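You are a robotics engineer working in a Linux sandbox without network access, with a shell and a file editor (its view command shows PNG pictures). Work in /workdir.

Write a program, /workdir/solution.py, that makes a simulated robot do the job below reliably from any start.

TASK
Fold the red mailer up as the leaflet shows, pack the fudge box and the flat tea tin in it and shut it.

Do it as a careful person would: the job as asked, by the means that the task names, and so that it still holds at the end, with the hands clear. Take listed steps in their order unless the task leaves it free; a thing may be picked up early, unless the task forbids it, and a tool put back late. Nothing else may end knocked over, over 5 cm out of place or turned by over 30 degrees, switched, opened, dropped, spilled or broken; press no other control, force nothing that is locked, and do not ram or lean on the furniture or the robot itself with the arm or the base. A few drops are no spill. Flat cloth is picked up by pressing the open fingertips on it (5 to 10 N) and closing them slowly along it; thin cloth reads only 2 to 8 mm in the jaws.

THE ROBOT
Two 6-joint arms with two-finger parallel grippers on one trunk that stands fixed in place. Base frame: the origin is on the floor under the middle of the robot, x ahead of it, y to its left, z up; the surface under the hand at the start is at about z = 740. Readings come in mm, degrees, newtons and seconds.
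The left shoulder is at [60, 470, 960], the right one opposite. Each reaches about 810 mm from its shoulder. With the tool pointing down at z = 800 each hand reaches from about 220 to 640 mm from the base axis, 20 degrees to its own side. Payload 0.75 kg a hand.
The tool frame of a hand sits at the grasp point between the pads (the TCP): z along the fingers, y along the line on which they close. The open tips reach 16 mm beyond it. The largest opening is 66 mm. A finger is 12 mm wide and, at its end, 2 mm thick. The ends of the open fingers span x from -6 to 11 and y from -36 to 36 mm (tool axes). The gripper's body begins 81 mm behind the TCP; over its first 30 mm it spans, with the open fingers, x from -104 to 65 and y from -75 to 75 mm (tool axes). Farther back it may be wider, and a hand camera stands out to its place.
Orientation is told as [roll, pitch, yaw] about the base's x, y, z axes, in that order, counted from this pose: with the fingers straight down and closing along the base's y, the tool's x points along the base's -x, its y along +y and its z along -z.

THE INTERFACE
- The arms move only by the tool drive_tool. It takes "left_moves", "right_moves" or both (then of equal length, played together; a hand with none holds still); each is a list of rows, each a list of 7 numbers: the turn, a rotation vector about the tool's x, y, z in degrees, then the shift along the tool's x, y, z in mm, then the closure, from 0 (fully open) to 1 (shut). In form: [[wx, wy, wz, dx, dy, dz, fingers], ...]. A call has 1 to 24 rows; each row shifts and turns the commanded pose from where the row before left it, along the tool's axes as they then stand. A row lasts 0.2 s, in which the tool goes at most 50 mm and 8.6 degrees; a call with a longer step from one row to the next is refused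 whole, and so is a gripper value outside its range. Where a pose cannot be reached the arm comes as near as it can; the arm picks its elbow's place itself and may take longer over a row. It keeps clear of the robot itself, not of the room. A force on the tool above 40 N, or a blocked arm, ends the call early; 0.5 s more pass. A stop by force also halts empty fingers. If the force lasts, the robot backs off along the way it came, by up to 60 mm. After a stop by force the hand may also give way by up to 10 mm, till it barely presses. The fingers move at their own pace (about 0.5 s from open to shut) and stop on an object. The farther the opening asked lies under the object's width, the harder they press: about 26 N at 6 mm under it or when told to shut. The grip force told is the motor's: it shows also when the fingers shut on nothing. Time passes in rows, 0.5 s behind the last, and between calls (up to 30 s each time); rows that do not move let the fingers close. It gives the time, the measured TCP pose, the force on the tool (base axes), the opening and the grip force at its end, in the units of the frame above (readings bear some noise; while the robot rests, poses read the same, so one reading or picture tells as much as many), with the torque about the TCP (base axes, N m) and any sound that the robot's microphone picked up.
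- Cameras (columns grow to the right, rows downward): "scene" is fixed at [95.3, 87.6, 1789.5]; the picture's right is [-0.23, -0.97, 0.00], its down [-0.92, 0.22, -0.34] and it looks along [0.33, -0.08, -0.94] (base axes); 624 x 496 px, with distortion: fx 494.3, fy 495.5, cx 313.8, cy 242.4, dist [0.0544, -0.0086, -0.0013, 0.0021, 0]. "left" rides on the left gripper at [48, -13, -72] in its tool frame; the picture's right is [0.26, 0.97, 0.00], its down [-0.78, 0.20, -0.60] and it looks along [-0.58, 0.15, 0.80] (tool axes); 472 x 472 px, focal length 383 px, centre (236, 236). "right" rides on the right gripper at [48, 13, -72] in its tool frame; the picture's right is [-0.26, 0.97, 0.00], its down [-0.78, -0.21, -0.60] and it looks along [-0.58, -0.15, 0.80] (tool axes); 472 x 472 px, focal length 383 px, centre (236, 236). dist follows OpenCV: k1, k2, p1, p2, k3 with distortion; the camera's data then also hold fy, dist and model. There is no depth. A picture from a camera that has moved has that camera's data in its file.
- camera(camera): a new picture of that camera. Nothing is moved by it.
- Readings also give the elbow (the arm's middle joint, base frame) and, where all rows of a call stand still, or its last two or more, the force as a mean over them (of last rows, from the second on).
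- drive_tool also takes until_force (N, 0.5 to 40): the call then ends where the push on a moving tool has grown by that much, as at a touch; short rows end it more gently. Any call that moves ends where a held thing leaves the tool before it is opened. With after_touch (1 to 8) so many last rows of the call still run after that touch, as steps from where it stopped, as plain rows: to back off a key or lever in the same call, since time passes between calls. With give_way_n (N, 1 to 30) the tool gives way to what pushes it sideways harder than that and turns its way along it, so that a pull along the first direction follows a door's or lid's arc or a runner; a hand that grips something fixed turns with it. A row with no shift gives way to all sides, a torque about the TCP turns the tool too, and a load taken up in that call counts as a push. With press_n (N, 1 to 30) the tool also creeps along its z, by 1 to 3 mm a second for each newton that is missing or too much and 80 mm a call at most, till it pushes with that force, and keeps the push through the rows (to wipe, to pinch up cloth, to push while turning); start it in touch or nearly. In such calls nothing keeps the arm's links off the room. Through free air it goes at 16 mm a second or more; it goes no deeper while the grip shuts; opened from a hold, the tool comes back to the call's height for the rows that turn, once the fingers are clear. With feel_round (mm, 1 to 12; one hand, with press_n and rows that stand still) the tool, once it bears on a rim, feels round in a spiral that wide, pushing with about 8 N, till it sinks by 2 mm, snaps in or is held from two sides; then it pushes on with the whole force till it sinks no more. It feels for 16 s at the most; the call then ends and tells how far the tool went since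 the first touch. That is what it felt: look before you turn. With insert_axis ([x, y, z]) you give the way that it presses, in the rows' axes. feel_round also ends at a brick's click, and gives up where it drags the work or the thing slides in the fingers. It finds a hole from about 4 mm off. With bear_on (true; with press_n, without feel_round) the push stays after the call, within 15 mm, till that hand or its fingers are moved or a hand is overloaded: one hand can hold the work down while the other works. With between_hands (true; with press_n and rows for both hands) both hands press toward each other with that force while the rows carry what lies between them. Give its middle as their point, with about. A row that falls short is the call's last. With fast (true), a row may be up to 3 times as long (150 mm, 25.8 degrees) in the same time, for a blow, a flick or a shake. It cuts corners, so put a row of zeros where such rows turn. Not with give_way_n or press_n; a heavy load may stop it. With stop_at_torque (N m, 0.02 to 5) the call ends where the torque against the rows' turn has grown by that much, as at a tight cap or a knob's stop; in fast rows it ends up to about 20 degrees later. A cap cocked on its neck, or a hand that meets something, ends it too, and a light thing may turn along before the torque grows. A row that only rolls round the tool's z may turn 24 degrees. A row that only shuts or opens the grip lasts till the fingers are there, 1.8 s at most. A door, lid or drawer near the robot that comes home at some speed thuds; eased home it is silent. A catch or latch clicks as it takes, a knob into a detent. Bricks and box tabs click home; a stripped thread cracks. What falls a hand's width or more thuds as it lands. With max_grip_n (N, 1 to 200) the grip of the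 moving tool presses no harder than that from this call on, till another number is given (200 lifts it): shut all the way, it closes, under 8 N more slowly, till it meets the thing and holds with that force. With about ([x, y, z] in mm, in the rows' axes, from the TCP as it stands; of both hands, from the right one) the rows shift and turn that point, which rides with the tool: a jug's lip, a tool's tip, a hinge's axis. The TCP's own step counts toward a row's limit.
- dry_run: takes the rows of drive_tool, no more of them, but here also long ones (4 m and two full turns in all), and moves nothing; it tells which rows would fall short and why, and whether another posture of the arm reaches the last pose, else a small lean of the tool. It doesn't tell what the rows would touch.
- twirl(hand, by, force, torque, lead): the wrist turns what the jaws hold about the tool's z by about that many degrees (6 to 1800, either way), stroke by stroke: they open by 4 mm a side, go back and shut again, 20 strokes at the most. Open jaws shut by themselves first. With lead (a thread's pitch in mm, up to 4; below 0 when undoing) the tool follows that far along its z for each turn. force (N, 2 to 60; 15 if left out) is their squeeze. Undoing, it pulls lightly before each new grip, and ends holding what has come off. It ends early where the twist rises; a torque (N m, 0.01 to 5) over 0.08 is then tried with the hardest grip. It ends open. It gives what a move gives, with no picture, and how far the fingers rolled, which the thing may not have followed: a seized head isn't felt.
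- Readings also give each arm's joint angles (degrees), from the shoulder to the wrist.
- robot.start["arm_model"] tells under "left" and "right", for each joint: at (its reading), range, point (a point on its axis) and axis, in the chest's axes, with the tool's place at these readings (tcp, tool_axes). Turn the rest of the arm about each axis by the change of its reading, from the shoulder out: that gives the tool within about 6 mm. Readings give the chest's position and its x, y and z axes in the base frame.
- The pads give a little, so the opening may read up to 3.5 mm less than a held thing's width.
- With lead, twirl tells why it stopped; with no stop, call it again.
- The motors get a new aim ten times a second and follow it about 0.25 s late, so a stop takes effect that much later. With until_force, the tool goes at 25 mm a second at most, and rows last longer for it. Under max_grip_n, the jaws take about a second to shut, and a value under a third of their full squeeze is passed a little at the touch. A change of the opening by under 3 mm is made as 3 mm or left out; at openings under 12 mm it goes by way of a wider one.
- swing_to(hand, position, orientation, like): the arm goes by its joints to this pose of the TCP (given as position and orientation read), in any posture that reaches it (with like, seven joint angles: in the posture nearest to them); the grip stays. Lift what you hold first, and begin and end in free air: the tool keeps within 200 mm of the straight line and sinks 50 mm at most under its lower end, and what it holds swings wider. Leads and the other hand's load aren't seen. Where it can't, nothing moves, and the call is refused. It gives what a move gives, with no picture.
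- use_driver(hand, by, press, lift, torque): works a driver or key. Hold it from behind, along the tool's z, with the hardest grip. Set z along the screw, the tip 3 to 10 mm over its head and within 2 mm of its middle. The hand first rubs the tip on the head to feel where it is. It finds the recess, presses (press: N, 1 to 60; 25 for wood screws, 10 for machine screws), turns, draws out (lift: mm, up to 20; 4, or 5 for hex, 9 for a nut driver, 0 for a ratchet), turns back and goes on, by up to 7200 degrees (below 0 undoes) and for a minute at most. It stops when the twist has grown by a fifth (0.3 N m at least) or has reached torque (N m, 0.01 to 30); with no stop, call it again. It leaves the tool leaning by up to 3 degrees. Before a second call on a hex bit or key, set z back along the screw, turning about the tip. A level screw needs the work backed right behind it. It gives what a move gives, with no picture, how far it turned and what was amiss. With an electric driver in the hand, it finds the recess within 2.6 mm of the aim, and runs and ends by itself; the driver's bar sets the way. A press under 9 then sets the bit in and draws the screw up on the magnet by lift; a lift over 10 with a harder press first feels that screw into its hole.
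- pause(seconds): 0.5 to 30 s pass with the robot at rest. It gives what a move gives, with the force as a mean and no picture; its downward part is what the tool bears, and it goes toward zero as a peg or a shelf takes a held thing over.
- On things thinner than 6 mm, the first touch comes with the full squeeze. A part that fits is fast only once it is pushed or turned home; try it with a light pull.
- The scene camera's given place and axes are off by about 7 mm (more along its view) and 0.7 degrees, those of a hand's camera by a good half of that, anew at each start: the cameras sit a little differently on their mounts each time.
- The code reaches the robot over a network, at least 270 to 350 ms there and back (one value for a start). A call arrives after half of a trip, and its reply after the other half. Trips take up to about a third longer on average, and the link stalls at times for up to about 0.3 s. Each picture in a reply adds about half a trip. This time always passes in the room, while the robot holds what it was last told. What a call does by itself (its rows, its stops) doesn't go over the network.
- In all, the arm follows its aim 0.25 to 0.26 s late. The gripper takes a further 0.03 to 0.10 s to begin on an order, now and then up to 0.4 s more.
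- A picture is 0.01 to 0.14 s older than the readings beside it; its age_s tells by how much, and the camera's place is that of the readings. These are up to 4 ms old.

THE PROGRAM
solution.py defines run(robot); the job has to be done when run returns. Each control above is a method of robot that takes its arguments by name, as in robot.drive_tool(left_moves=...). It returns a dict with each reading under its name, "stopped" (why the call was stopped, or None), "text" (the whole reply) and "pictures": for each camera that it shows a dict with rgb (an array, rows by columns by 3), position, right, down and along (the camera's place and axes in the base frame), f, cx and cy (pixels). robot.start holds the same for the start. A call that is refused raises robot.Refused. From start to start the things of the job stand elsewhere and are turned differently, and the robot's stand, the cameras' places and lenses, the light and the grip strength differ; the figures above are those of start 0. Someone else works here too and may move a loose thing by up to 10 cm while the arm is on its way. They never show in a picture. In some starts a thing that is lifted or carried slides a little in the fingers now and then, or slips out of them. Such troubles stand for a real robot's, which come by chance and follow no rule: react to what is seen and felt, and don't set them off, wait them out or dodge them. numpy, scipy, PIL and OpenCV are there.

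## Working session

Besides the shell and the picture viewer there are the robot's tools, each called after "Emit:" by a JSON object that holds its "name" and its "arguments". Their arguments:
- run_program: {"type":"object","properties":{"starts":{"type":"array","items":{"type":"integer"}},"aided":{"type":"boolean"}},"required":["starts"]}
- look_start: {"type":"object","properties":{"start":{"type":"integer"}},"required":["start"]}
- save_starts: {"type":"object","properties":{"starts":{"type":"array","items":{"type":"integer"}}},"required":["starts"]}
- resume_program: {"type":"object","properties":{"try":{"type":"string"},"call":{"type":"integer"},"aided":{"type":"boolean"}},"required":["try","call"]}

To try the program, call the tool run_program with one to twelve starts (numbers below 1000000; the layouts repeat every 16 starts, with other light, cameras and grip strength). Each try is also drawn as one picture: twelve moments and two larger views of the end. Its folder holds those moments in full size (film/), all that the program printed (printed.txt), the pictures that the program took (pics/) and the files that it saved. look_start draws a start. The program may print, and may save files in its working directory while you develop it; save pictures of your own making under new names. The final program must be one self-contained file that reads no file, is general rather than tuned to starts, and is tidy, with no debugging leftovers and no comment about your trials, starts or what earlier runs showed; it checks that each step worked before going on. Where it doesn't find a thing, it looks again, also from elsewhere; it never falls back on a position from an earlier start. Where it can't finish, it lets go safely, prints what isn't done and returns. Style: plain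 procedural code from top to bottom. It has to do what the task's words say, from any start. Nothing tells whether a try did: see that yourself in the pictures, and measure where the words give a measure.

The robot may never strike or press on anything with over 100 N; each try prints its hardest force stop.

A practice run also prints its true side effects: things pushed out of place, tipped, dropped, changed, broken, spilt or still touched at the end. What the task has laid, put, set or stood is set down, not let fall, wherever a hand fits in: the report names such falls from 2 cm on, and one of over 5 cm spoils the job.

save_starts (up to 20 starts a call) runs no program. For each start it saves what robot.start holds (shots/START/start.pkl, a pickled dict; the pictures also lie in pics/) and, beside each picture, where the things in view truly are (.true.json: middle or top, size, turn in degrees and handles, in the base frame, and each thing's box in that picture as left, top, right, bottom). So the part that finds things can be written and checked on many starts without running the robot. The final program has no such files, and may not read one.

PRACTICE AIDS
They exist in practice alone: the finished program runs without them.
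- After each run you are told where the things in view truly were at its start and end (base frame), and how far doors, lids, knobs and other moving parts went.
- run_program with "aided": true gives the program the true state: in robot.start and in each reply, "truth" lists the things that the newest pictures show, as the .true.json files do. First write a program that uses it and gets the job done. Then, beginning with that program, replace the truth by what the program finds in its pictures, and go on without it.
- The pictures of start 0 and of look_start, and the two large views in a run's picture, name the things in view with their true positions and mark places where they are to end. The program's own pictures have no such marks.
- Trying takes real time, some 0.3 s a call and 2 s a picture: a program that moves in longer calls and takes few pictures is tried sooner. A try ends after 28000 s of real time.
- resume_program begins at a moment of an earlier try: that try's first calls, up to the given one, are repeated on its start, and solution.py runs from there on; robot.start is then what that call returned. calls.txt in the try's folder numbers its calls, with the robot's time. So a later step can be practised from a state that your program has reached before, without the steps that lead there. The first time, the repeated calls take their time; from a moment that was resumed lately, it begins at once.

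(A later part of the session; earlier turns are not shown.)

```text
truly, at the end (base frame, mm): red mailer right wall top middle [383.0, -88.0, 799.0], turned to 93.3 degrees (shut 90.0, open 0.0); red mailer left wall top middle [382.0, 82.0, 799.0], turned to 93.0 degrees (shut 90.0, open 0.0); red mailer right outer wall middle [383.0, -92.0, 771.0], turned to 89.5 degrees (shut 90.0, open 0.0); red mailer left outer wall middle [382.0, 86.0, 771.0], turned to 89.5 degrees (shut 90.0, open 0.0); red mailer right lid wing middle [384.0, -80.0, 776.0], turned to 88.9 degrees (shut 90.0, open 0.0); red mailer right inner wall middle [383.0, -84.0, 771.0], turned to 85.9 degrees (shut 90.0, open 0.0); red mailer left lid wing middle [383.0, 74.0, 776.0], turned to 88.9 degrees (shut 90.0, open 0.0); red mailer left inner wall middle [382.0, 78.0, 771.0], turned to 86.2 degrees (shut 90.0, open 0.0); red mailer lid middle [383.0, -3.0, 797.0], turned to 91.3 degrees (shut 90.0, open 0.0); red mailer front wall middle [331.0, -3.0, 770.0], turned to 89.2 degrees (shut 90.0, open 0.0); red mailer tuck flap middle [334.0, -3.0, 770.0], turned to 88.2 degrees (shut 90.0, open 0.0); red mailer back wall middle [433.0, -3.0, 771.0], turned to 91.2 degrees (shut 90.0, open 0.0)
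truly, parts that move: red mailer left front ear turns from 90 (shut) to 0 (open) degrees: -0 at the start, -27.2 to 170 on the way, 89.4 at the end; red mailer front wall turns from 90 (shut) to 0 (open) degrees: 0 at the start, 0 to 146.2 on the way, 89.2 at the end; red mailer left outer wall turns from 90 (shut) to 0 (open) degrees: -0 at the start, -3.9 to 90.5 on the way, 89.5 at the end; red mailer left wall top turns from 90 (shut) to 0 (open) degrees: -0 at the start, -3.6 to 95.3 on the way, 93 at the end; red mailer left inner wall turns from 90 (shut) to 0 (open) degrees: -0 at the start, -0 to 109.8 on the way, 86.2 at the end; red mailer right lid wing turns from 90 (shut) to 0 (open) degrees: 0 at the start, 0 to 162.1 on the way, 88.9 at the end; red mailer right front ear turns from 90 (shut) to 0 (open) degrees: -0 at the start, -26.1 to 167.2 on the way, 89.4 at the end; red mailer right back ear turns from 90 (shut) to 0 (open) degrees: 0 at the start, -32.1 to 162.5 on the way, 89.4 at the end
The flat mailer has stuck on its way.
The mailer is folded, packed and shut.

start 2003: the program ran to its end; ended at 1920 s after 702 calls; force stops 0; side effects: none; picture: runs/092_start2003/film.png
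truly, at the start (base frame, mm): red mailer middle [381.0, 89.0, 741.0], turned -154.0 degrees; fudge box middle [421.0, 300.0, 748.0], turned -4.0 degrees; red mailer inside top [383.0, 85.0, 743.0], turned -154.0 degrees; flat tea tin middle [393.0, -224.0, 748.0], turned 11.0 degrees; red mailer left front ear middle [442.0, 207.0, 741.0], turned to -0.0 degrees (shut 90.0, open 0.0); red mailer right lid wing middle [364.0, -98.0, 741.0], turned to 0.0 degrees (shut 90.0, open 0.0); red mailer right back ear middle [320.0, -30.0, 741.0], turned to 0.0 degrees (shut 90.0, open 0.0); red mailer front wall middle [345.0, 161.0, 741.0], turned to 0.0 degrees (shut 90.0, open 0.0); red mailer left wall top middle [515.0, 155.0, 741.0], turned to -0.0 degrees (shut 90.0, open 0.0); red mailer left outer wall middle [486.0, 141.0, 741.0], turned to -0.0 degrees (shut 90.0, open 0.0); red mailer left inner wall middle [544.0, 169.0, 741.0], turned to -0.0 degrees (shut 90.0, open 0.0); red mailer lid middle [452.0, -54.0, 741.0], turned to -0.0 degrees (shut 90.0, open 0.0); red mailer back wall middle [417.0, 16.0, 741.0], turned to -0.0 degrees (shut 90.0, open 0.0); red mailer tuck flap middle [485.0, -122.0, 741.0], turned to -0.0 degrees (shut 90.0, open 0.0); red mailer right outer wall middle [276.0, 37.0, 741.0], turned to -0.0 degrees (shut 90.0, open 0.0); red mailer right wall top middle [247.0, 22.0, 741.0], turned to -0.0 degrees (shut 90.0, open 0.0)
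truly, at the end (base frame, mm): red mailer right wall top middle [377.0, -85.0, 799.0], turned to 93.6 degrees (shut 90.0, open 0.0); red mailer left wall top middle [371.0, 85.0, 799.0], turned to 92.9 degrees (shut 90.0, open 0.0); red mailer right outer wall middle [377.0, -89.0, 771.0], turned to 89.5 degrees (shut 90.0, open 0.0); red mailer left outer wall middle [371.0, 88.0, 771.0], turned to 89.5 degrees (shut 90.0, open 0.0); red mailer right lid wing middle [378.0, -77.0, 776.0], turned to 88.9 degrees (shut 90.0, open 0.0); red mailer right inner wall middle [377.0, -81.0, 771.0], turned to 85.7 degrees (shut 90.0, open 0.0); red mailer left lid wing middle [373.0, 77.0, 776.0], turned to 88.9 degrees (shut 90.0, open 0.0); red mailer left inner wall middle [372.0, 81.0, 771.0], turned to 86.4 degrees (shut 90.0, open 0.0); red mailer lid middle [375.0, 0.0, 797.0], turned to 91.4 degrees (shut 90.0, open 0.0); red mailer front wall middle [322.0, -2.0, 770.0], turned to 89.2 degrees (shut 90.0, open 0.0); red mailer back wall middle [425.0, 2.0, 771.0], turned to 91.2 degrees (shut 90.0, open 0.0)
truly, parts that move: red mailer left front ear turns from 90 (shut) to 0 (open) degrees: -0 at the start, -26.8 to 166.1 on the way, 89.4 at the end; red mailer right lid wing turns from 90 (shut) to 0 (open) degrees: 0 at the start, -0.5 to 161.4 on the way, 88.9 at the end; red mailer right back ear turns from 90 (shut) to 0 (open) degrees: 0 at the start, -31.4 to 162.8 on the way, 89.4 at the end; red mailer front wall turns from 90 (shut) to 0 (open) degrees: 0 at the start, 0 to 146.1 on the way, 89.2 at the end; red mailer left wall top turns from 90 (shut) to 0 (open) degrees: -0 at the start, -3.9 to 98.1 on the way, 92.9 at the end; red mailer left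 outer wall turns from 90 (shut) to 0 (open) degrees: -0 at the start, -3.6 to 90.5 on the way, 89.5 at the end; red mailer left inner wall turns from 90 (shut) to 0 (open) degrees: -0 at the start, -0 to 110.2 on the way, 86.4 at the end; red mailer lid turns from 90 (shut) to 0 (open) degrees: -0 at the start, -24.3 to 91.4 on the way, 91.4 at the end
Not yet done: clearing room round the mailer, since the flat tea tin is no longer where it was.
Not yet done: packing the flat tea tin, since a move was stopped (stopped in row 9 (right hand): the held thing left the tool; the commanded pose is now the measured one).
The mailer is folded, packed and shut.

start 2095: the program ran to its end; ended at 1770 s after 639 calls; force stops 0; side effects: none; picture: runs/092_start2095/film.png
truly, at the start (base frame, mm): red mailer middle [369.0, -40.0, 741.0], turned -163.0 degrees; fudge box middle [386.0, 332.0, 748.0], turned -158.0 degrees; red mailer inside top [370.0, -44.0, 743.0], turned -163.0 degrees; flat tea tin middle [349.0, -436.0, 748.0], turned -16.0 degrees; red mailer front wall middle [345.0, 37.0, 741.0], turned to 0.0 degrees (shut 90.0, open 0.0); red mailer left front ear middle [448.0, 67.0, 741.0], turned to -0.0 degrees (shut 90.0, open 0.0); red mailer right lid wing middle [322.0, -221.0, 741.0], turned to 0.0 degrees (shut 90.0, open 0.0); red mailer right front ear middle [243.0, 4.0, 741.0], turned to -0.0 degrees (shut 90.0, open 0.0); red mailer lid middle [416.0, -192.0, 741.0], turned to -0.0 degrees (shut 90.0, open 0.0); red mailer tuck flap middle [438.0, -264.0, 741.0], turned to -0.0 degrees (shut 90.0, open 0.0); red mailer right back ear middle [289.0, -147.0, 741.0], turned to 0.0 degrees (shut 90.0, open 0.0); red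 mailer back wall middle [392.0, -117.0, 741.0], turned to -0.0 degrees (shut 90.0, open 0.0); red mailer left outer wall middle [481.0, -5.0, 741.0], turned to -0.0 degrees (shut 90.0, open 0.0); red mailer right outer wall middle [256.0, -74.0, 741.0], turned to -0.0 degrees (shut 90.0, open 0.0); red mailer left wall top middle [512.0, 4.0, 741.0], turned to -0.0 degrees (shut 90.0, open 0.0); red mailer left lid wing middle [509.0, -164.0, 741.0], turned to 0.0 degrees (shut 90.0, open 0.0)
truly, at the end (base frame, mm): red mailer left wall top middle [389.0, 87.0, 799.0], turned to 93.4 degrees (shut 90.0, open 0.0); red mailer right wall top middle [388.0, -83.0, 799.0], turned to 93.0 degrees (shut 90.0, open 0.0); red mailer left outer wall middle [389.0, 91.0, 771.0], turned to 89.5 degrees (shut 90.0, open 0.0); red mailer left lid wing middle [390.0, 79.0, 776.0], turned to 88.9 degrees (shut 90.0, open 0.0); red mailer left inner wall middle [389.0, 83.0, 771.0], turned to 85.8 degrees (shut 90.0, open 0.0); red mailer right outer wall middle [388.0, -87.0, 771.0], turned to 89.5 degrees (shut 90.0, open 0.0); red mailer right lid wing middle [389.0, -75.0, 776.0], turned to 89.0 degrees (shut 90.0, open 0.0); red mailer right inner wall middle [388.0, -79.0, 771.0], turned to 86.3 degrees (shut 90.0, open 0.0); red mailer lid middle [389.0, 2.0, 797.0], turned to 91.3 degrees (shut 90.0, open 0.0); red mailer front wall middle [337.0, 2.0, 770.0], turned to 89.2 degrees (shut 90.0, open 0.0); red mailer back wall middle [439.0, 2.0, 771.0], turned to 91.2 degrees (shut 90.0, open 0.0)
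truly, parts that move: red mailer front wall turns from 90 (shut) to 0 (open) degrees: 0 at the start, -0.2 to 145.7 on the way, 89.2 at the end; red mailer left front ear turns from 90 (shut) to 0 (open) degrees: -0 at the start, -25.1 to 167.5 on the way, 89.4 at the end; red mailer right lid wing turns from 90 (shut) to 0 (open) degrees: 0 at the start, 0 to 168.7 on the way, 89 at the end; red mailer right front ear turns from 90 (shut) to 0 (open) degrees: -0 at the start, -26.1 to 165.2 on the way, 89.4 at the end; red mailer lid turns from 90 (shut) to 0 (open) degrees: -0 at the start, -19.7 to 91.4 on the way, 91.3 at the end; red mailer tuck flap turns from 90 (shut) to 0 (open) degrees: -0 at the start, -0 to 121.2 on the way, 88.2 at the end; red mailer right back ear turns from 90 (shut) to 0 (open) degrees: 0 at the start, -30.7 to 163.5 on the way, 89.4 at the end; red mailer back wall turns from 90 (shut) to 0 (open) degrees: -0 at the start, -0.1 to 144.5 on the way, 91.2 at the end
The mailer is folded, packed and shut.

start 2020: the program ran to its end; ended at 1269 s after 458 calls; force stops 6, the hardest at 58 N; side effects: gift mailer back is still touched; gift fudge is still touched; gift mailer front is still touched; picture: runs/092_start2020/film.png
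truly, at the start (base frame, mm): red mailer middle [342.0, 28.0, 741.0], turned -88.0 degrees; fudge box middle [316.0, 317.0, 748.0], turned 43.0 degrees; red mailer inside top [346.0, 28.0, 743.0], turned -88.0 degrees; flat tea tin middle [387.0, -285.0, 748.0], turned -154.0 degrees; red mailer right wall top middle [347.0, -122.0, 741.0], turned to -0.0 degrees (shut 90.0, open 0.0); red mailer right outer wall middle [346.0, -90.0, 741.0], turned to -0.0 degrees (shut 90.0, open 0.0); red mailer right inner wall middle [349.0, -154.0, 741.0], turned to -0.0 degrees (shut 90.0, open 0.0); red mailer left outer wall middle [338.0, 145.0, 741.0], turned to -0.0 degrees (shut 90.0, open 0.0); red mailer right front ear middle [267.0, -83.0, 741.0], turned to -0.0 degrees (shut 90.0, open 0.0); red mailer left wall top middle [337.0, 177.0, 741.0], turned to -0.0 degrees (shut 90.0, open 0.0); red mailer right back ear middle [425.0, -77.0, 741.0], turned to 0.0 degrees (shut 90.0, open 0.0); red mailer left front ear middle [259.0, 132.0, 741.0], turned to -0.0 degrees (shut 90.0, open 0.0); red mailer left inner wall middle [336.0, 209.0, 741.0], turned to -0.0 degrees (shut 90.0, open 0.0); red mailer left back ear middle [417.0, 138.0, 741.0], turned to 0.0 degrees (shut 90.0, open 0.0); red mailer front wall middle [262.0, 25.0, 741.0], turned to 0.0 degrees (shut 90.0, open 0.0); red mailer back wall middle [423.0, 30.0, 741.0], turned to -0.0 degrees (shut 90.0, open 0.0)
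truly, at the end (base frame, mm): red mailer middle [338.0, 392.0, 771.0], turned -87.0 degrees; fudge box middle [380.0, 390.0, 780.0], turned 90.0 degrees; red mailer inside top [342.0, 392.0, 770.0], turned -87.0 degrees; flat tea tin middle [386.0, -384.0, 748.0], turned -168.0 degrees; red mailer back wall middle [399.0, 395.0, 763.0], turned to 84.0 degrees (shut 90.0, open 0.0); red mailer front wall middle [311.0, 390.0, 825.0], turned to 86.0 degrees (shut 90.0, open 0.0); red mailer left inner wall middle [351.0, 474.0, 796.0], turned to 96.6 degrees (shut 90.0, open 0.0); red mailer lid middle [458.0, 399.0, 816.0], turned to -10.7 degrees (shut 90.0, open 0.0); red mailer left wall top middle [367.0, 479.0, 819.0], turned to 82.7 degrees (shut 90.0, open 0.0); red mailer left outer wall middle [350.0, 481.0, 795.0], turned to 89.5 degrees (shut 90.0, open 0.0); red mailer right wall top middle [377.0, 308.0, 819.0], turned to 82.3 degrees (shut 90.0, open 0.0); red mailer right outer wall middle [360.0, 304.0, 795.0], turned to 89.5 degrees (shut 90.0, open 0.0); red mailer left lid wing middle [452.0, 496.0, 816.0], turned to 0.1 degrees (shut 90.0, open 0.0); red mailer right lid wing middle [463.0, 301.0, 816.0], turned to 0.1 degrees (shut 90.0, open 0.0); red mailer tuck flap middle [517.0, 402.0, 862.0], turned to -0.0 degrees (shut 90.0, open 0.0); mailer leaflet middle [720.0, -60.0, 873.0], turned -87.0 degrees
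truly, parts that move: red mailer right wall top turns from 90 (shut) to 0 (open) degrees: -0 at the start, -0 to 95.1 on the way, 82.3 at the end; red mailer right outer wall turns from 90 (shut) to 0 (open) degrees: -0 at the start, -0.3 to 90.5 on the way, 89.5 at the end; red mailer right inner wall turns from 90 (shut) to 0 (open) degrees: -0 at the start, -7.8 to 109.7 on the way, 97 at the end; red mailer left outer wall turns from 90 (shut) to 0 (open) degrees: -0 at the start, -4 to 90.5 on the way, 89.5 at the end; red mailer right front ear turns from 90 (shut) to 0 (open) degrees: -0 at the start, -26.2 to 166.3 on the way, 89.4 at the end; red mailer left wall top turns from 90 (shut) to 0 (open) degrees: -0 at the start, -3.8 to 98.3 on the way, 82.7 at the end; red mailer right back ear turns from 90 (shut) to 0 (open) degrees: 0 at the start, -31.4 to 161 on the way, 89.4 at the end; red mailer left front ear turns from 90 (shut) to 0 (open) degrees: -0 at the start, -27.5 to 166.9 on the way, 89.4 at the end
Not yet done: packing the fudge box, since a move was stopped (stopped in row 4 (left hand): the force on the tool passed its limit at 41 N (the readings are from after the stop); the commanded pose is now the measured one).
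Not yet done: packing the fudge box, since a move was stopped (stopped in row 11 (left hand): the force on the tool passed its limit at 55 N (the readings are from after the stop); the commanded pose is now the measured one).
Not yet done: packing the fudge box, since a move was stopped (stopped in row 11 (left hand): the force on the tool passed its limit at 51 N (the readings are from after the stop); the commanded pose is now the measured one).
Not yet done: packing the fudge box, since a move was stopped (stopped in row 11 (left hand): the force on the tool passed its limit at 55 N (the readings are from after the stop); the commanded pose is now the measured one).
Not yet done: packing the fudge box, since a move was stopped (stopped in row 12 (left hand): the force on the tool passed its limit at 58 N (the readings are from after the stop); the commanded pose is now the measured one).
Giving up: packing the fudge box has not worked. Not done: packing the fudge box; packing the flat tea tin; folding the lid's right flaps; folding the lid's left flaps; shutting the lid.
The left hand could not draw back: a move was stopped (stopped in row 12 (left hand): the force on the tool passed its limit at 48 N (the readings are from after the stop); the commanded pose is now the measured one).

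start 2021: the program ran to its end; ended at 1271 s after 468 calls; force stops 6, the hardest at 62 N; side effects: gift fudge is still touched; gift mailer front is still touched; picture: runs/092_start2021/film.png
truly, at the start (base frame, mm): red mailer middle [357.0, 87.0, 741.0], turned -74.0 degrees; fudge box middle [500.0, 326.0, 748.0], turned 103.0 degrees; red mailer inside top [361.0, 89.0, 743.0], turned -74.0 degrees; flat tea tin middle [343.0, -228.0, 748.0], turned -18.0 degrees; red mailer left lid wing middle [484.0, 225.0, 741.0], turned to 0.0 degrees (shut 90.0, open 0.0); red mailer left back ear middle [404.0, 212.0, 741.0], turned to 0.0 degrees (shut 90.0, open 0.0); red mailer right front ear middle [310.0, -37.0, 741.0], turned to -0.0 degrees (shut 90.0, open 0.0); red mailer left inner wall middle [308.0, 262.0, 741.0], turned to -0.0 degrees (shut 90.0, open 0.0); red mailer left wall top middle [317.0, 232.0, 741.0], turned to -0.0 degrees (shut 90.0, open 0.0); red mailer right outer wall middle [389.0, -26.0, 741.0], turned to -0.0 degrees (shut 90.0, open 0.0); red mailer left outer wall middle [325.0, 201.0, 741.0], turned to -0.0 degrees (shut 90.0, open 0.0); red mailer right wall top middle [397.0, -57.0, 741.0], turned to -0.0 degrees (shut 90.0, open 0.0); red mailer front wall middle [280.0, 66.0, 741.0], turned to 0.0 degrees (shut 90.0, open 0.0); red mailer right inner wall middle [406.0, -87.0, 741.0], turned to -0.0 degrees (shut 90.0, open 0.0); red mailer lid middle [511.0, 130.0, 741.0], turned to -0.0 degrees (shut 90.0, open 0.0); red mailer right back ear middle [462.0, 5.0, 741.0], turned to 0.0 degrees (shut 90.0, open 0.0)
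truly, at the end (base frame, mm): red mailer middle [263.0, 382.0, 793.0], turned -83.0 degrees; fudge box middle [379.0, 384.0, 768.0], turned 90.0 degrees; flat tea tin middle [339.0, -384.0, 748.0], turned -42.0 degrees; red mailer lid middle [371.0, 396.0, 742.0], turned to -2.7 degrees (shut 90.0, open 0.0); red mailer tuck flap middle [445.0, 405.0, 742.0], turned to 1.1 degrees (shut 90.0, open 0.0); red mailer right lid wing middle [383.0, 299.0, 742.0], turned to 0.1 degrees (shut 90.0, open 0.0); red mailer left lid wing middle [358.0, 493.0, 742.0], turned to 0.1 degrees (shut 90.0, open 0.0); red mailer front wall middle [291.0, 386.0, 844.0], turned to 91.3 degrees (shut 90.0, open 0.0); red mailer right outer wall middle [303.0, 298.0, 793.0], turned to 89.6 degrees (shut 90.0, open 0.0); red mailer left outer wall middle [281.0, 473.0, 793.0], turned to 89.6 degrees (shut 90.0, open 0.0)
truly, parts that move: red mailer left lid wing turns from 90 (shut) to 0 (open) degrees: 0 at the start, 0 to 0.2 on the way, 0.1 at the end; red mailer left back ear turns from 90 (shut) to 0 (open) degrees: 0 at the start, -23.8 to 162.1 on the way, 89.5 at the end; red mailer right front ear turns from 90 (shut) to 0 (open) degrees: -0 at the start, -25.9 to 165.4 on the way, 89.4 at the end; red mailer left inner wall turns from 90 (shut) to 0 (open) degrees: -0 at the start, -0 to 110 on the way, 95.8 at the end; red mailer left wall top turns from 90 (shut) to 0 (open) degrees: -0 at the start, -0.9 to 98.6 on the way, 83.4 at the end; red mailer right outer wall turns from 90 (shut) to 0 (open) degrees: -0 at the start, -0.1 to 90.7 on the way, 89.6 at the end; red mailer left outer wall turns from 90 (shut) to 0 (open) degrees: -0 at the start, -3.5 to 90.5 on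 the way, 89.6 at the end; red mailer right wall top turns from 90 (shut) to 0 (open) degrees: -0 at the start, -0.3 to 95 on the way, 83.2 at the end
Not yet done: packing the fudge box, since a move was stopped (stopped in row 4 (left hand): the force on the tool passed its limit at 41 N (the readings are from after the stop); the commanded pose is now the measured one).
Not yet done: packing the fudge box, since a move was stopped (stopped in row 11 (left hand): the force on the tool passed its limit at 41 N (the readings are from after the stop); the commanded pose is now the measured one).
Not yet done: packing the fudge box, since a move was stopped (stopped in row 11 (left hand): the force on the tool passed its limit at 43 N (the readings are from after the stop); the commanded pose is now the measured one).
Not yet done: packing the fudge box, since a move was stopped (stopped in row 12 (left hand): the force on the tool passed its limit at 42 N (the readings are from after the stop); the commanded pose is now the measured one).
Not yet done: packing the fudge box, since a move was stopped (stopped in row 12 (left hand): the force on the tool passed its limit at 62 N (the readings are from after the stop); the commanded pose is now the measured one).
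Giving up: packing the fudge box has not worked. Not done: packing the fudge box; packing the flat tea tin; folding the lid's right flaps; folding the lid's left flaps; shutting the lid.
The left hand could not draw back: a move was stopped (stopped in row 12 (left hand): the force on the tool passed its limit at 50 N (the readings are from after the stop); the commanded pose is now the measured one).

start 2022: the program ran to its end; ended at 1533 s after 557 calls; force stops 0; side effects: none; picture: runs/092_start2022/film.png
truly, at the start (base frame, mm): red mailer middle [243.0, 26.0, 741.0], turned -56.0 degrees; fudge box middle [300.0, 352.0, 748.0], turned -93.0 degrees; red mailer inside top [247.0, 28.0, 743.0], turned -56.0 degrees; flat tea tin middle [224.0, -394.0, 748.0], turned 105.0 degrees; red mailer left lid wing middle [322.0, 196.0, 741.0], turned to 0.0 degrees (shut 90.0, open 0.0); red mailer right outer wall middle [308.0, -72.0, 741.0], turned to -0.0 degrees (shut 90.0, open 0.0); red mailer right front ear middle [237.0, -107.0, 741.0], turned to -0.0 degrees (shut 90.0, open 0.0); red mailer right wall top middle [326.0, -99.0, 741.0], turned to -0.0 degrees (shut 90.0, open 0.0); red mailer left back ear middle [250.0, 159.0, 741.0], turned to 0.0 degrees (shut 90.0, open 0.0); red mailer lid middle [376.0, 114.0, 741.0], turned to -0.0 degrees (shut 90.0, open 0.0); red mailer back wall middle [310.0, 70.0, 741.0], turned to -0.0 degrees (shut 90.0, open 0.0); red mailer right inner wall middle [343.0, -125.0, 741.0], turned to -0.0 degrees (shut 90.0, open 0.0); red mailer tuck flap middle [439.0, 155.0, 741.0], turned to -0.0 degrees (shut 90.0, open 0.0); red mailer front wall middle [176.0, -18.0, 741.0], turned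 to 0.0 degrees (shut 90.0, open 0.0); red mailer right back ear middle [368.0, -20.0, 741.0], turned to 0.0 degrees (shut 90.0, open 0.0); red mailer left outer wall middle [178.0, 124.0, 741.0], turned to -0.0 degrees (shut 90.0, open 0.0)
truly, at the end (base frame, mm): red mailer right wall top middle [382.0, -92.0, 799.0], turned to 93.1 degrees (shut 90.0, open 0.0); red mailer left wall top middle [385.0, 78.0, 799.0], turned to 92.9 degrees (shut 90.0, open 0.0); red mailer right outer wall middle [382.0, -95.0, 771.0], turned to 89.5 degrees (shut 90.0, open 0.0); red mailer right lid wing middle [383.0, -84.0, 776.0], turned to 88.9 degrees (shut 90.0, open 0.0); red mailer left outer wall middle [385.0, 82.0, 771.0], turned to 89.5 degrees (shut 90.0, open 0.0); red mailer right inner wall middle [382.0, -88.0, 771.0], turned to 86.2 degrees (shut 90.0, open 0.0); red mailer left lid wing middle [385.0, 71.0, 776.0], turned to 88.9 degrees (shut 90.0, open 0.0); red mailer left inner wall middle [384.0, 75.0, 771.0], turned to 86.4 degrees (shut 90.0, open 0.0); red mailer lid middle [383.0, -7.0, 797.0], turned to 91.3 degrees (shut 90.0, open 0.0); red mailer front wall middle [331.0, -6.0, 770.0], turned to 89.2 degrees (shut 90.0, open 0.0); red mailer tuck flap middle [334.0, -6.0, 769.0], turned to 88.2 degrees (shut 90.0, open 0.0); red mailer back wall middle [434.0, -8.0, 771.0], turned to 91.2 degrees (shut 90.0, open 0.0); mailer leaflet middle [712.0, 103.0, 873.0], turned -87.0 degrees
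truly, parts that move: red mailer left lid wing turns from 90 (shut) to 0 (open) degrees: 0 at the start, -0.7 to 159.9 on the way, 88.9 at the end; red mailer right outer wall turns from 90 (shut) to 0 (open) degrees: -0 at the start, -0.1 to 91 on the way, 89.5 at the end; red mailer right front ear turns from 90 (shut) to 0 (open) degrees: -0 at the start, -25.6 to 166.7 on the way, 89.4 at the end; red mailer right wall top turns from 90 (shut) to 0 (open) degrees: -0 at the start, -0.6 to 95.3 on the way, 93.1 at the end; red mailer left back ear turns from 90 (shut) to 0 (open) degrees: 0 at the start, -22.3 to 160.2 on the way, 89.4 at the end; red mailer lid turns from 90 (shut) to 0 (open) degrees: -0 at the start, -20 to 91.4 on the way, 91.3 at the end; red mailer back wall turns from 90 (shut) to 0 (open) degrees: -0 at the start, -0 to 144.5 on the way, 91.2 at the end; red mailer right inner wall turns from 90 (shut) to 0 (open) degrees: -0 at the start, -0 to 109.4 on the way, 86.2 at the end
The mailer is folded, packed and shut.

start 2023: the program ran to its end; ended at 1737 s after 642 calls; force stops 1, the hardest at 40 N; side effects: none; picture: runs/092_start2023/film.png
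truly, at the start (base frame, mm): red mailer middle [391.0, 13.0, 741.0], turned 27.0 degrees; fudge box middle [254.0, 391.0, 748.0], turned -82.0 degrees; red mailer inside top [389.0, 17.0, 743.0], turned 27.0 degrees; flat tea tin middle [283.0, -297.0, 748.0], turned 84.0 degrees; red mailer right lid wing middle [407.0, 200.0, 741.0], turned to 0.0 degrees (shut 90.0, open 0.0); red mailer tuck flap middle [286.0, 223.0, 741.0], turned to -0.0 degrees (shut 90.0, open 0.0); red mailer lid middle [320.0, 156.0, 741.0], turned to -0.0 degrees (shut 90.0, open 0.0); red mailer right back ear middle [452.0, 132.0, 741.0], turned to 0.0 degrees (shut 90.0, open 0.0); red mailer back wall middle [355.0, 85.0, 741.0], turned to -0.0 degrees (shut 90.0, open 0.0); red mailer left wall top middle [257.0, -54.0, 741.0], turned to -0.0 degrees (shut 90.0, open 0.0); red mailer left outer wall middle [286.0, -39.0, 741.0], turned to -0.0 degrees (shut 90.0, open 0.0); red mailer left inner wall middle [229.0, -68.0, 741.0], turned to -0.0 degrees (shut 90.0, open 0.0); red mailer left front ear middle [330.0, -106.0, 741.0], turned to -0.0 degrees (shut 90.0, open 0.0); red mailer left lid wing middle [232.0, 112.0, 741.0], turned to 0.0 degrees (shut 90.0, open 0.0); red mailer left back ear middle [260.0, 36.0, 741.0], turned to 0.0 degrees (shut 90.0, open 0.0); red mailer front wall middle [427.0, -59.0, 741.0], turned to 0.0 degrees (shut 90.0, open 0.0)
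truly, at the end (base frame, mm): red mailer left wall top middle [385.0, 91.0, 799.0], turned to 93.6 degrees (shut 90.0, open 0.0); red mailer right wall top middle [390.0, -79.0, 799.0], turned to 92.9 degrees (shut 90.0, open 0.0); red mailer left outer wall middle [385.0, 94.0, 771.0], turned to 89.5 degrees (shut 90.0, open 0.0); red mailer left lid wing middle [386.0, 83.0, 776.0], turned to 88.9 degrees (shut 90.0, open 0.0); red mailer left inner wall middle [385.0, 87.0, 771.0], turned to 85.7 degrees (shut 90.0, open 0.0); red mailer right outer wall middle [390.0, -83.0, 771.0], turned to 89.5 degrees (shut 90.0, open 0.0); red mailer right lid wing middle [391.0, -71.0, 776.0], turned to 88.9 degrees (shut 90.0, open 0.0); red mailer right inner wall middle [390.0, -75.0, 771.0], turned to 86.4 degrees (shut 90.0, open 0.0); red mailer lid middle [388.0, 6.0, 797.0], turned to 91.3 degrees (shut 90.0, open 0.0); red mailer front wall middle [336.0, 4.0, 770.0], turned to 89.2 degrees (shut 90.0, open 0.0); red mailer tuck flap middle [339.0, 5.0, 770.0], turned to 88.2 degrees (shut 90.0, open 0.0); red mailer back wall middle [438.0, 7.0, 771.0], turned to 91.2 degrees (shut 90.0, open 0.0)
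truly, parts that move: red mailer right lid wing turns from 90 (shut) to 0 (open) degrees: 0 at the start, -0.4 to 163.9 on the way, 88.9 at the end; red mailer tuck flap turns from 90 (shut) to 0 (open) degrees: -0 at the start, -0 to 126.9 on the way, 88.2 at the end; red mailer lid turns from 90 (shut) to 0 (open) degrees: -0 at the start, -25.5 to 91.4 on the way, 91.3 at the end; red mailer right back ear turns from 90 (shut) to 0 (open) degrees: 0 at the start, -29.9 to 162.5 on the way, 89.4 at the end; red mailer back wall turns from 90 (shut) to 0 (open) degrees: -0 at the start, -0.1 to 144.8 on the way, 91.2 at the end; red mailer left wall top turns from 90 (shut) to 0 (open) degrees: -0 at the start, -0.3 to 100.3 on the way, 93.6 at the end; red mailer left outer wall turns from 90 (shut) to 0 (open) degrees: -0 at the start, -2.6 to 90.5 on the way, 89.5 at the end; red mailer left inner wall turns from 90 (shut) to 0 (open) degrees: -0 at the start, -7.9 to 110.5 on the way, 85.7 at the end
Not yet done: rolling the left side wall in, since a move was stopped (stopped in row 4 (left hand): the force on the tool passed its limit at 40 N (the readings are from after the stop); the commanded pose is now the measured one).
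The mailer is folded, packed and shut.
```

```bash
cd /workdir && cat src/70_pack.py && for s in 1004 2020 2021 2022; do echo "== $s"; grep -n "DONE rolling the left" -A14 runs/092_start$s/log.txt | cut -c1-220; done
```

```text
# ---------------------------------------------------------------- packing

GRIP_HEIGHT = 6.0
ASIDE = 385.0


def item_grip(hand, place, bottom=0.0, gap=None, slant=0.0):
    """The jaws across the width of an item that lies at (x, y, turn) in the room; the tool leans along its length."""
    axes = rot_z(place[2]) @ rot_x(slant) @ rot_z(-STATE["box"][2]) @ leaning(hand, 12, 0, 180)
    point = [*place[:2], TABLE + bottom + GRIP_HEIGHT] + rot_z(place[2]) @ own(hand, [4, 0, 0])
    return station(point, axes, gap=gap)


def ease(hand, goal):
    """How far, in mm or degrees, a hand at a station stays from the robot's platform and the ends of its joints."""
    p = goal["point"] - goal["axes"] @ goal["at"]
    q, corners = inverse(hand, p, goal["axes"]), p + HAND_CORNERS @ goal["axes"].T
    if q is None:
        return -np.inf
    return min(np.maximum(corners[:, 0] - 180, corners[:, 2] - 833).min(), (q - LIMITS[:, 0]).min(), (LIMITS[:, 1] - q).min())


def best_grip(hand, place):
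    """Of the ways to take an item, one that is easy and needs little turning on the way to the mailer."""
    grips = [(item_grip(hand, place + [0, 0, half], gap=66.0, slant=slant),
              abs(slant) / 2 + abs(wrap(place[2] + half - TRAY_PLACE[2])) / 40) for half in (0, 180) for slant in (0, 12, -12)]
    return max(grips, key=lambda grip: min(ease(hand, grip[0]), 12) - grip[1])[0]


def holds(hand, name):
    return STATE[hand]["gap"] == 0 and abs(opening(hand) - SIZES[name][1] + 1) < 3.5


def locate_item(robot, name):
    return search(robot, name, lambda picture: find_item(picture, name))


def look_closer(robot, hand, name, place, within):
    """The place of an item as the hand's camera sees it, if that is near where the hand went for it."""
    seen = find_item(look(robot, hand), name, place, (40, 40), 0.48)
    if seen is None or np.linalg.norm(seen[:2] - place[:2]) > within or abs(wrap(seen[2] - place[2], 180)) > within:
        raise Failed(f"the {name} is no longer where it was")
    return seen


def pick(robot, hand, name, place):
    """Looks at an item from close by, takes it and gives the station of the grip."""
    grip = best_grip(hand, place)
    travel(robot, hand, shifted(dict(grip, point=grip["point"] + 55 * grip["axes"][:, 0]), 120 * UP))
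    place = look_closer(robot, hand, name, place, 25)
    grip = best_grip(hand, place)
    move(robot, {hand: [shifted(grip, 70 * UP), shifted(grip, 30 * UP)]}, step=15, swing=8)
    say("above", hand)
    look_closer(robot, hand, name, place, 12)
    aim = dict(grip, point=grip["point"] - 0.8 * lag(hand) * [1, 1, 0])
    move(robot, {hand: [shifted(aim, 15 * UP), aim]}, step=5)
    say("around", hand)
    if lag(hand)[2] > 6:
        raise Failed(f"a finger has come down on the {name}")
    squeeze(robot, hand, 0.0)
    say(f"grip {opening(hand)}", hand)
    if not holds(hand, name):
        raise Failed(f"the {hand} hand has missed the {name}")
    return dict(grip, gap=0.0)


def set_down(robot, hand, goal):
    move(robot, {hand: [shifted(goal, 8 * UP), dict(goal, push=-2 * UP)]}, step=10, carrying=True)
    squeeze(robot, hand, 66.0)
    move(robot, {hand: [shifted(goal, gap=66.0), shifted(goal, 70 * UP, gap=66.0)]}, step=12, rest=0)


def in_the_way(name, place):
    return abs(place[1]) - np.abs([sin(place[2]), cos(place[2])]) @ SIZES[name][:2] / 2 < 285


def move_aside(robot, name):
    """Takes an item out to the side, just over the table, if it lies where the hands will work."""
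    place = locate_item(robot, name)
    if not in_the_way(name, place):
        return True
    hand = "left" if place[1] > 0 else "right"
    grip = pick(robot, hand, name, place)
    point = np.array([np.clip(grip["point"][0], 330, 440), SIDE[hand] * ASIDE, grip["point"][2]])
    swing = heading(point - shoulder(hand)) - heading(grip["point"] - shoulder(hand))
    move(robot, {hand: [shifted(grip, 8 * UP)]}, rest=0, carrying=True)
    set_down(robot, hand, dict(grip, point=point, axes=rot_z(swing) @ grip["axes"]))
    say("aside", hand)
    return not in_the_way(name, locate_item(robot, name))


def hold_tray(robot, hand):
    """Presses on a side wall's top, with the edge of the fingertips aslant so that it cannot wedge in a crease."""
    hold_down(robot, hand, [88, 0, 61.5], (40, -4, 220), [-2, 0, -12], [70, -25, 60])
    say("hold", hand)
    check_hold(robot, hand)


def put_in(robot, hand, name):
    """Comes in over the front wall and sets the item down.

    The hand's body presses the lid back; it leans away until it is below the tuck flap's crease, where it would catch."""
    bottom = BOTTOMS[name]
    goal = shifted(item_grip(hand, STATE["box"], bottom), [0, 1.5, 0])
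    front = shifted(goal, [0, -45, 84 - bottom])
    move(robot, {hand: [shifted(front, own(hand, [170, 0, 6])), front]}, step=20, swing=8, carrying=True)
    say("front", hand)
    STATE["folds"]["lid"] = -30.0
    leant = dict(goal, axes=turn(along_box([7, 0, 0])) @ goal["axes"])
    move(robot, {hand: [shifted(leant, [0, y, z - bottom]) for y, z in ((-25, 73), (-4, 71))]}, step=8, carrying=True)
    say("over", hand)
    move(robot, {hand: [shifted(leant, [0, -3, 38 - bottom]), shifted(goal, 9 * UP)]}, step=7, swing=3, carrying=True)
    say("low", hand)
    move(robot, {hand: [dict(goal, push=-3 * UP)]}, step=3, carrying=True)
    say("down", hand)
    low_enough = lag(hand)[2] < 13
    if low_enough:
        squeeze(robot, hand, SIZES[name][1] + 6)
        say("open", hand)
    move(robot, {hand: [shifted(goal), shifted(goal, [0, 0, 68 - bottom]), front]}, step=8, rest=0)
    STATE["folds"]["lid"] = -4.0
    if not low_enough:
        raise Failed(f"the {name} does not go down into the mailer")


def pack(robot, name):
    place_tray(robot)
    if is_packed(robot, name):
        return True
    place = locate_item(robot, name)
    if np.all(np.abs(to_box([*place[:2], TABLE])[:2]) < [120, 85]):
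        raise Failed(f"the {name} lies askew in the mailer or against it")
    hand = "left" if place[1] > 0 else "right"
    hold_tray(robot, OTHER[hand])
    grip = pick(robot, hand, name, place)
    move(robot, {hand: [shifted(grip, 90 * UP)]}, step=12, rest=0, carrying=True)
    put_in(robot, hand, name)
    lift_off(robot, [OTHER[hand]])
    watch(robot, SIDE)
    return is_packed(robot, name)
== 1004
146:[407 1133s] DONE rolling the left side wall in | 
147-   ** 408 fudge scene top 760.0 0.28 [428.5  55.7 100.1]
148-   ** 408 flat  scene top 777.0 0.18 [338.3 -41.5  92.1]
149-   ** 409 fudge left top 760.0 0.19 [402.7   0.4   4.1]
150-   ** 409 flat  left top 777.0 0.14 [340.6   8.1 451.1]
151-   ** 410 fudge right top 760.0 0.28 [398.8  30.4   1.5]
152-   ** 410 flat  right top 777.0 0.20 [410.2   4.8 529.8]
153-   ** 413 fudge scene top 757.0 0.71 [347.8 417.3 465.2]
154-[417 1169s] hold r:[84.5 -3.8 63.3] e[ 0.2 -1.7 -1.2] F[ 1.  3. 20.] | 
155-   ~~ 420 agree 0.80 box [383.   -1.9 -89.2] 
156-   ** 423 fudge left top 757.0 0.77 [349.6 412.1 105.2]
157-[424 1190s] above l:[-418.8  -31.5   31.8] e[-0.5 -2.8 -4.2] F[ 0. -0.  2.] | 
158-   ** 425 fudge left top 757.0 0.69 [349.6 411.9 465.3]
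159-[426 1194s] around l:[-417.6  -30.2    2.2] e[ 0.3 -3.8 -3.8] F[-1. -2.  2.] | 
160-[427 1196s] grip 51.2 l:[-417.8  -29.8    2.2] e[ 0.  -3.3 -3.8] F[-0. -3.  4.] | 
== 2020
150:[409 1138s] DONE rolling the left side wall in | 
151-   ** 410 fudge scene top 760.0 0.40 [377.8 -18.6 454.1]
152-   ** 410 flat  scene top 777.0 0.28 [377.2  31.2 266.8]
153-   ** 411 fudge left top 760.0 0.27 [409.2 -24.2 379.4]
154-   ** 411 flat  left top 777.0 0.17 [407.7  -4.1 187.8]
155-   ** 412 fudge right top 760.0 0.42 [407.2  30.9   0.5]
156-   ** 412 flat  right top 777.0 0.26 [414.4   6.3 359.4]
157-   ** 415 fudge scene top 757.0 0.78 [322.6 383.2 416.1]
158-[419 1174s] hold r:[85.9 -4.2 62. ] e[ 1.6 -2.1 -2.5] F[ 1.  2. 21.] | 
159-   ~~ 422 agree 0.89 box [382.7  -2.2 -89.9] 
160-   ** 425 fudge left top 757.0 0.79 [323.5 382.4 416. ]
161-[426 1194s] above l:[-388.6  -56.9   31. ] e[-0.7 -0.3 -5. ] F[0. 1. 2.] | 
162-   ** 427 fudge left top 757.0 0.77 [323.8 382.9 416.1]
163-[428 1198s] around l:[-387.6  -60.     2. ] e[-0.3 -3.6 -4. ] F[-2. -3. 10.] | 
164-[429 1200s] grip 51.3 l:[-386.9  -58.8    1.8] e[ 0.4 -2.4 -4.2] F[-1. -1. 11.] | 
== 2021
158:[419 1142s] DONE rolling the left side wall in | 
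159-   ** 420 fudge scene top 760.0 0.39 [374.2 -26.1 273.8]
160-   ** 420 flat  scene top 777.0 0.32 [379.8 -30.3 449. ]
161-   ** 421 fudge left top 760.0 0.38 [404.8 -29.4  -0.2]
162-   ** 421 flat  left top 777.0 0.29 [400.4  -5.1 360.2]
163-   ** 422 fudge right top 760.0 0.42 [403.9  33.    2.5]
164-   ** 422 flat  right top 777.0 0.10 [422.2  46.  359.3]
165-   ** 425 fudge scene top 757.0 0.78 [436.5 382.6 108.5]
166-[429 1177s] hold r:[88.  -3.7 61.2] e[ 3.7 -1.5 -3.2] F[ 0.  5. 18.] | 
167-   ~~ 432 agree 0.82 box [382.8   0.4 -88.3] 
168-   ** 435 fudge left top 757.0 0.76 [436.6 381.6 108.7]
169-[436 1197s] above l:[-381.8   63.1   32.8] e[ 1.4 -0.8 -3.2] F[1. 1. 1.] | 
170-   ** 437 fudge left top 757.0 0.65 [436.6 382.2 109. ]
171-[438 1201s] around l:[-384.    62.8    2.8] e[ 0.4 -1.7 -3.2] F[-1. -0.  2.] | 
172-[439 1202s] grip 51.2 l:[-383.8   63.1    2.6] e[ 0.5 -1.4 -3.4] F[-1. -1.  4.] | 
== 2022
139:[375 1004s] DONE rolling the left side wall in | 
140-   ** 376 fudge scene top 760.0 0.45 [383.7  29.8 451.4]
141-   ** 376 flat  scene top 777.0 0.31 [382.3 -27.1 270.8]
142-   ** 377 fudge left top 760.0 0.42 [414.5 -25.6 183.3]
143-   ** 377 flat  left top 777.0 0.28 [413.2  -1.3 183.5]
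144-   ** 378 fudge right top 760.0 0.36 [406.5  34.4 361.7]
145-   ** 378 flat  right top 777.0 0.24 [401.9   8.7 358.7]
146-   ** 381 fudge scene top 757.0 0.73 [297.4 355.2 267.5]
147-[385 1038s] hold r:[86.6 -1.8 62.6] e[ 2.3  0.3 -1.9] F[ 1.  5. 22.] | 
148-   ~~ 388 agree 0.84 box [387.6   1.6 -87.7] 
149-   ** 391 fudge left top 757.0 0.79 [297.5 353.7 267.7]
150-[392 1059s] above l:[-362.2  -76.9   32. ] e[-2.8 -1.5 -4. ] F[-0.  1.  2.] | 
151-   ** 393 fudge left top 757.0 0.74 [297.7 353.9 267.6]
152-[394 1062s] around l:[-358.2  -75.6    1.6] e[-1.  -1.3 -4.4] F[-2. -2.  4.] | 
153-[395 1064s] grip 51.4 l:[-358.1  -75.2    1.5] e[-0.9 -0.9 -4.5] F[-2. -1.  7.] | 
```

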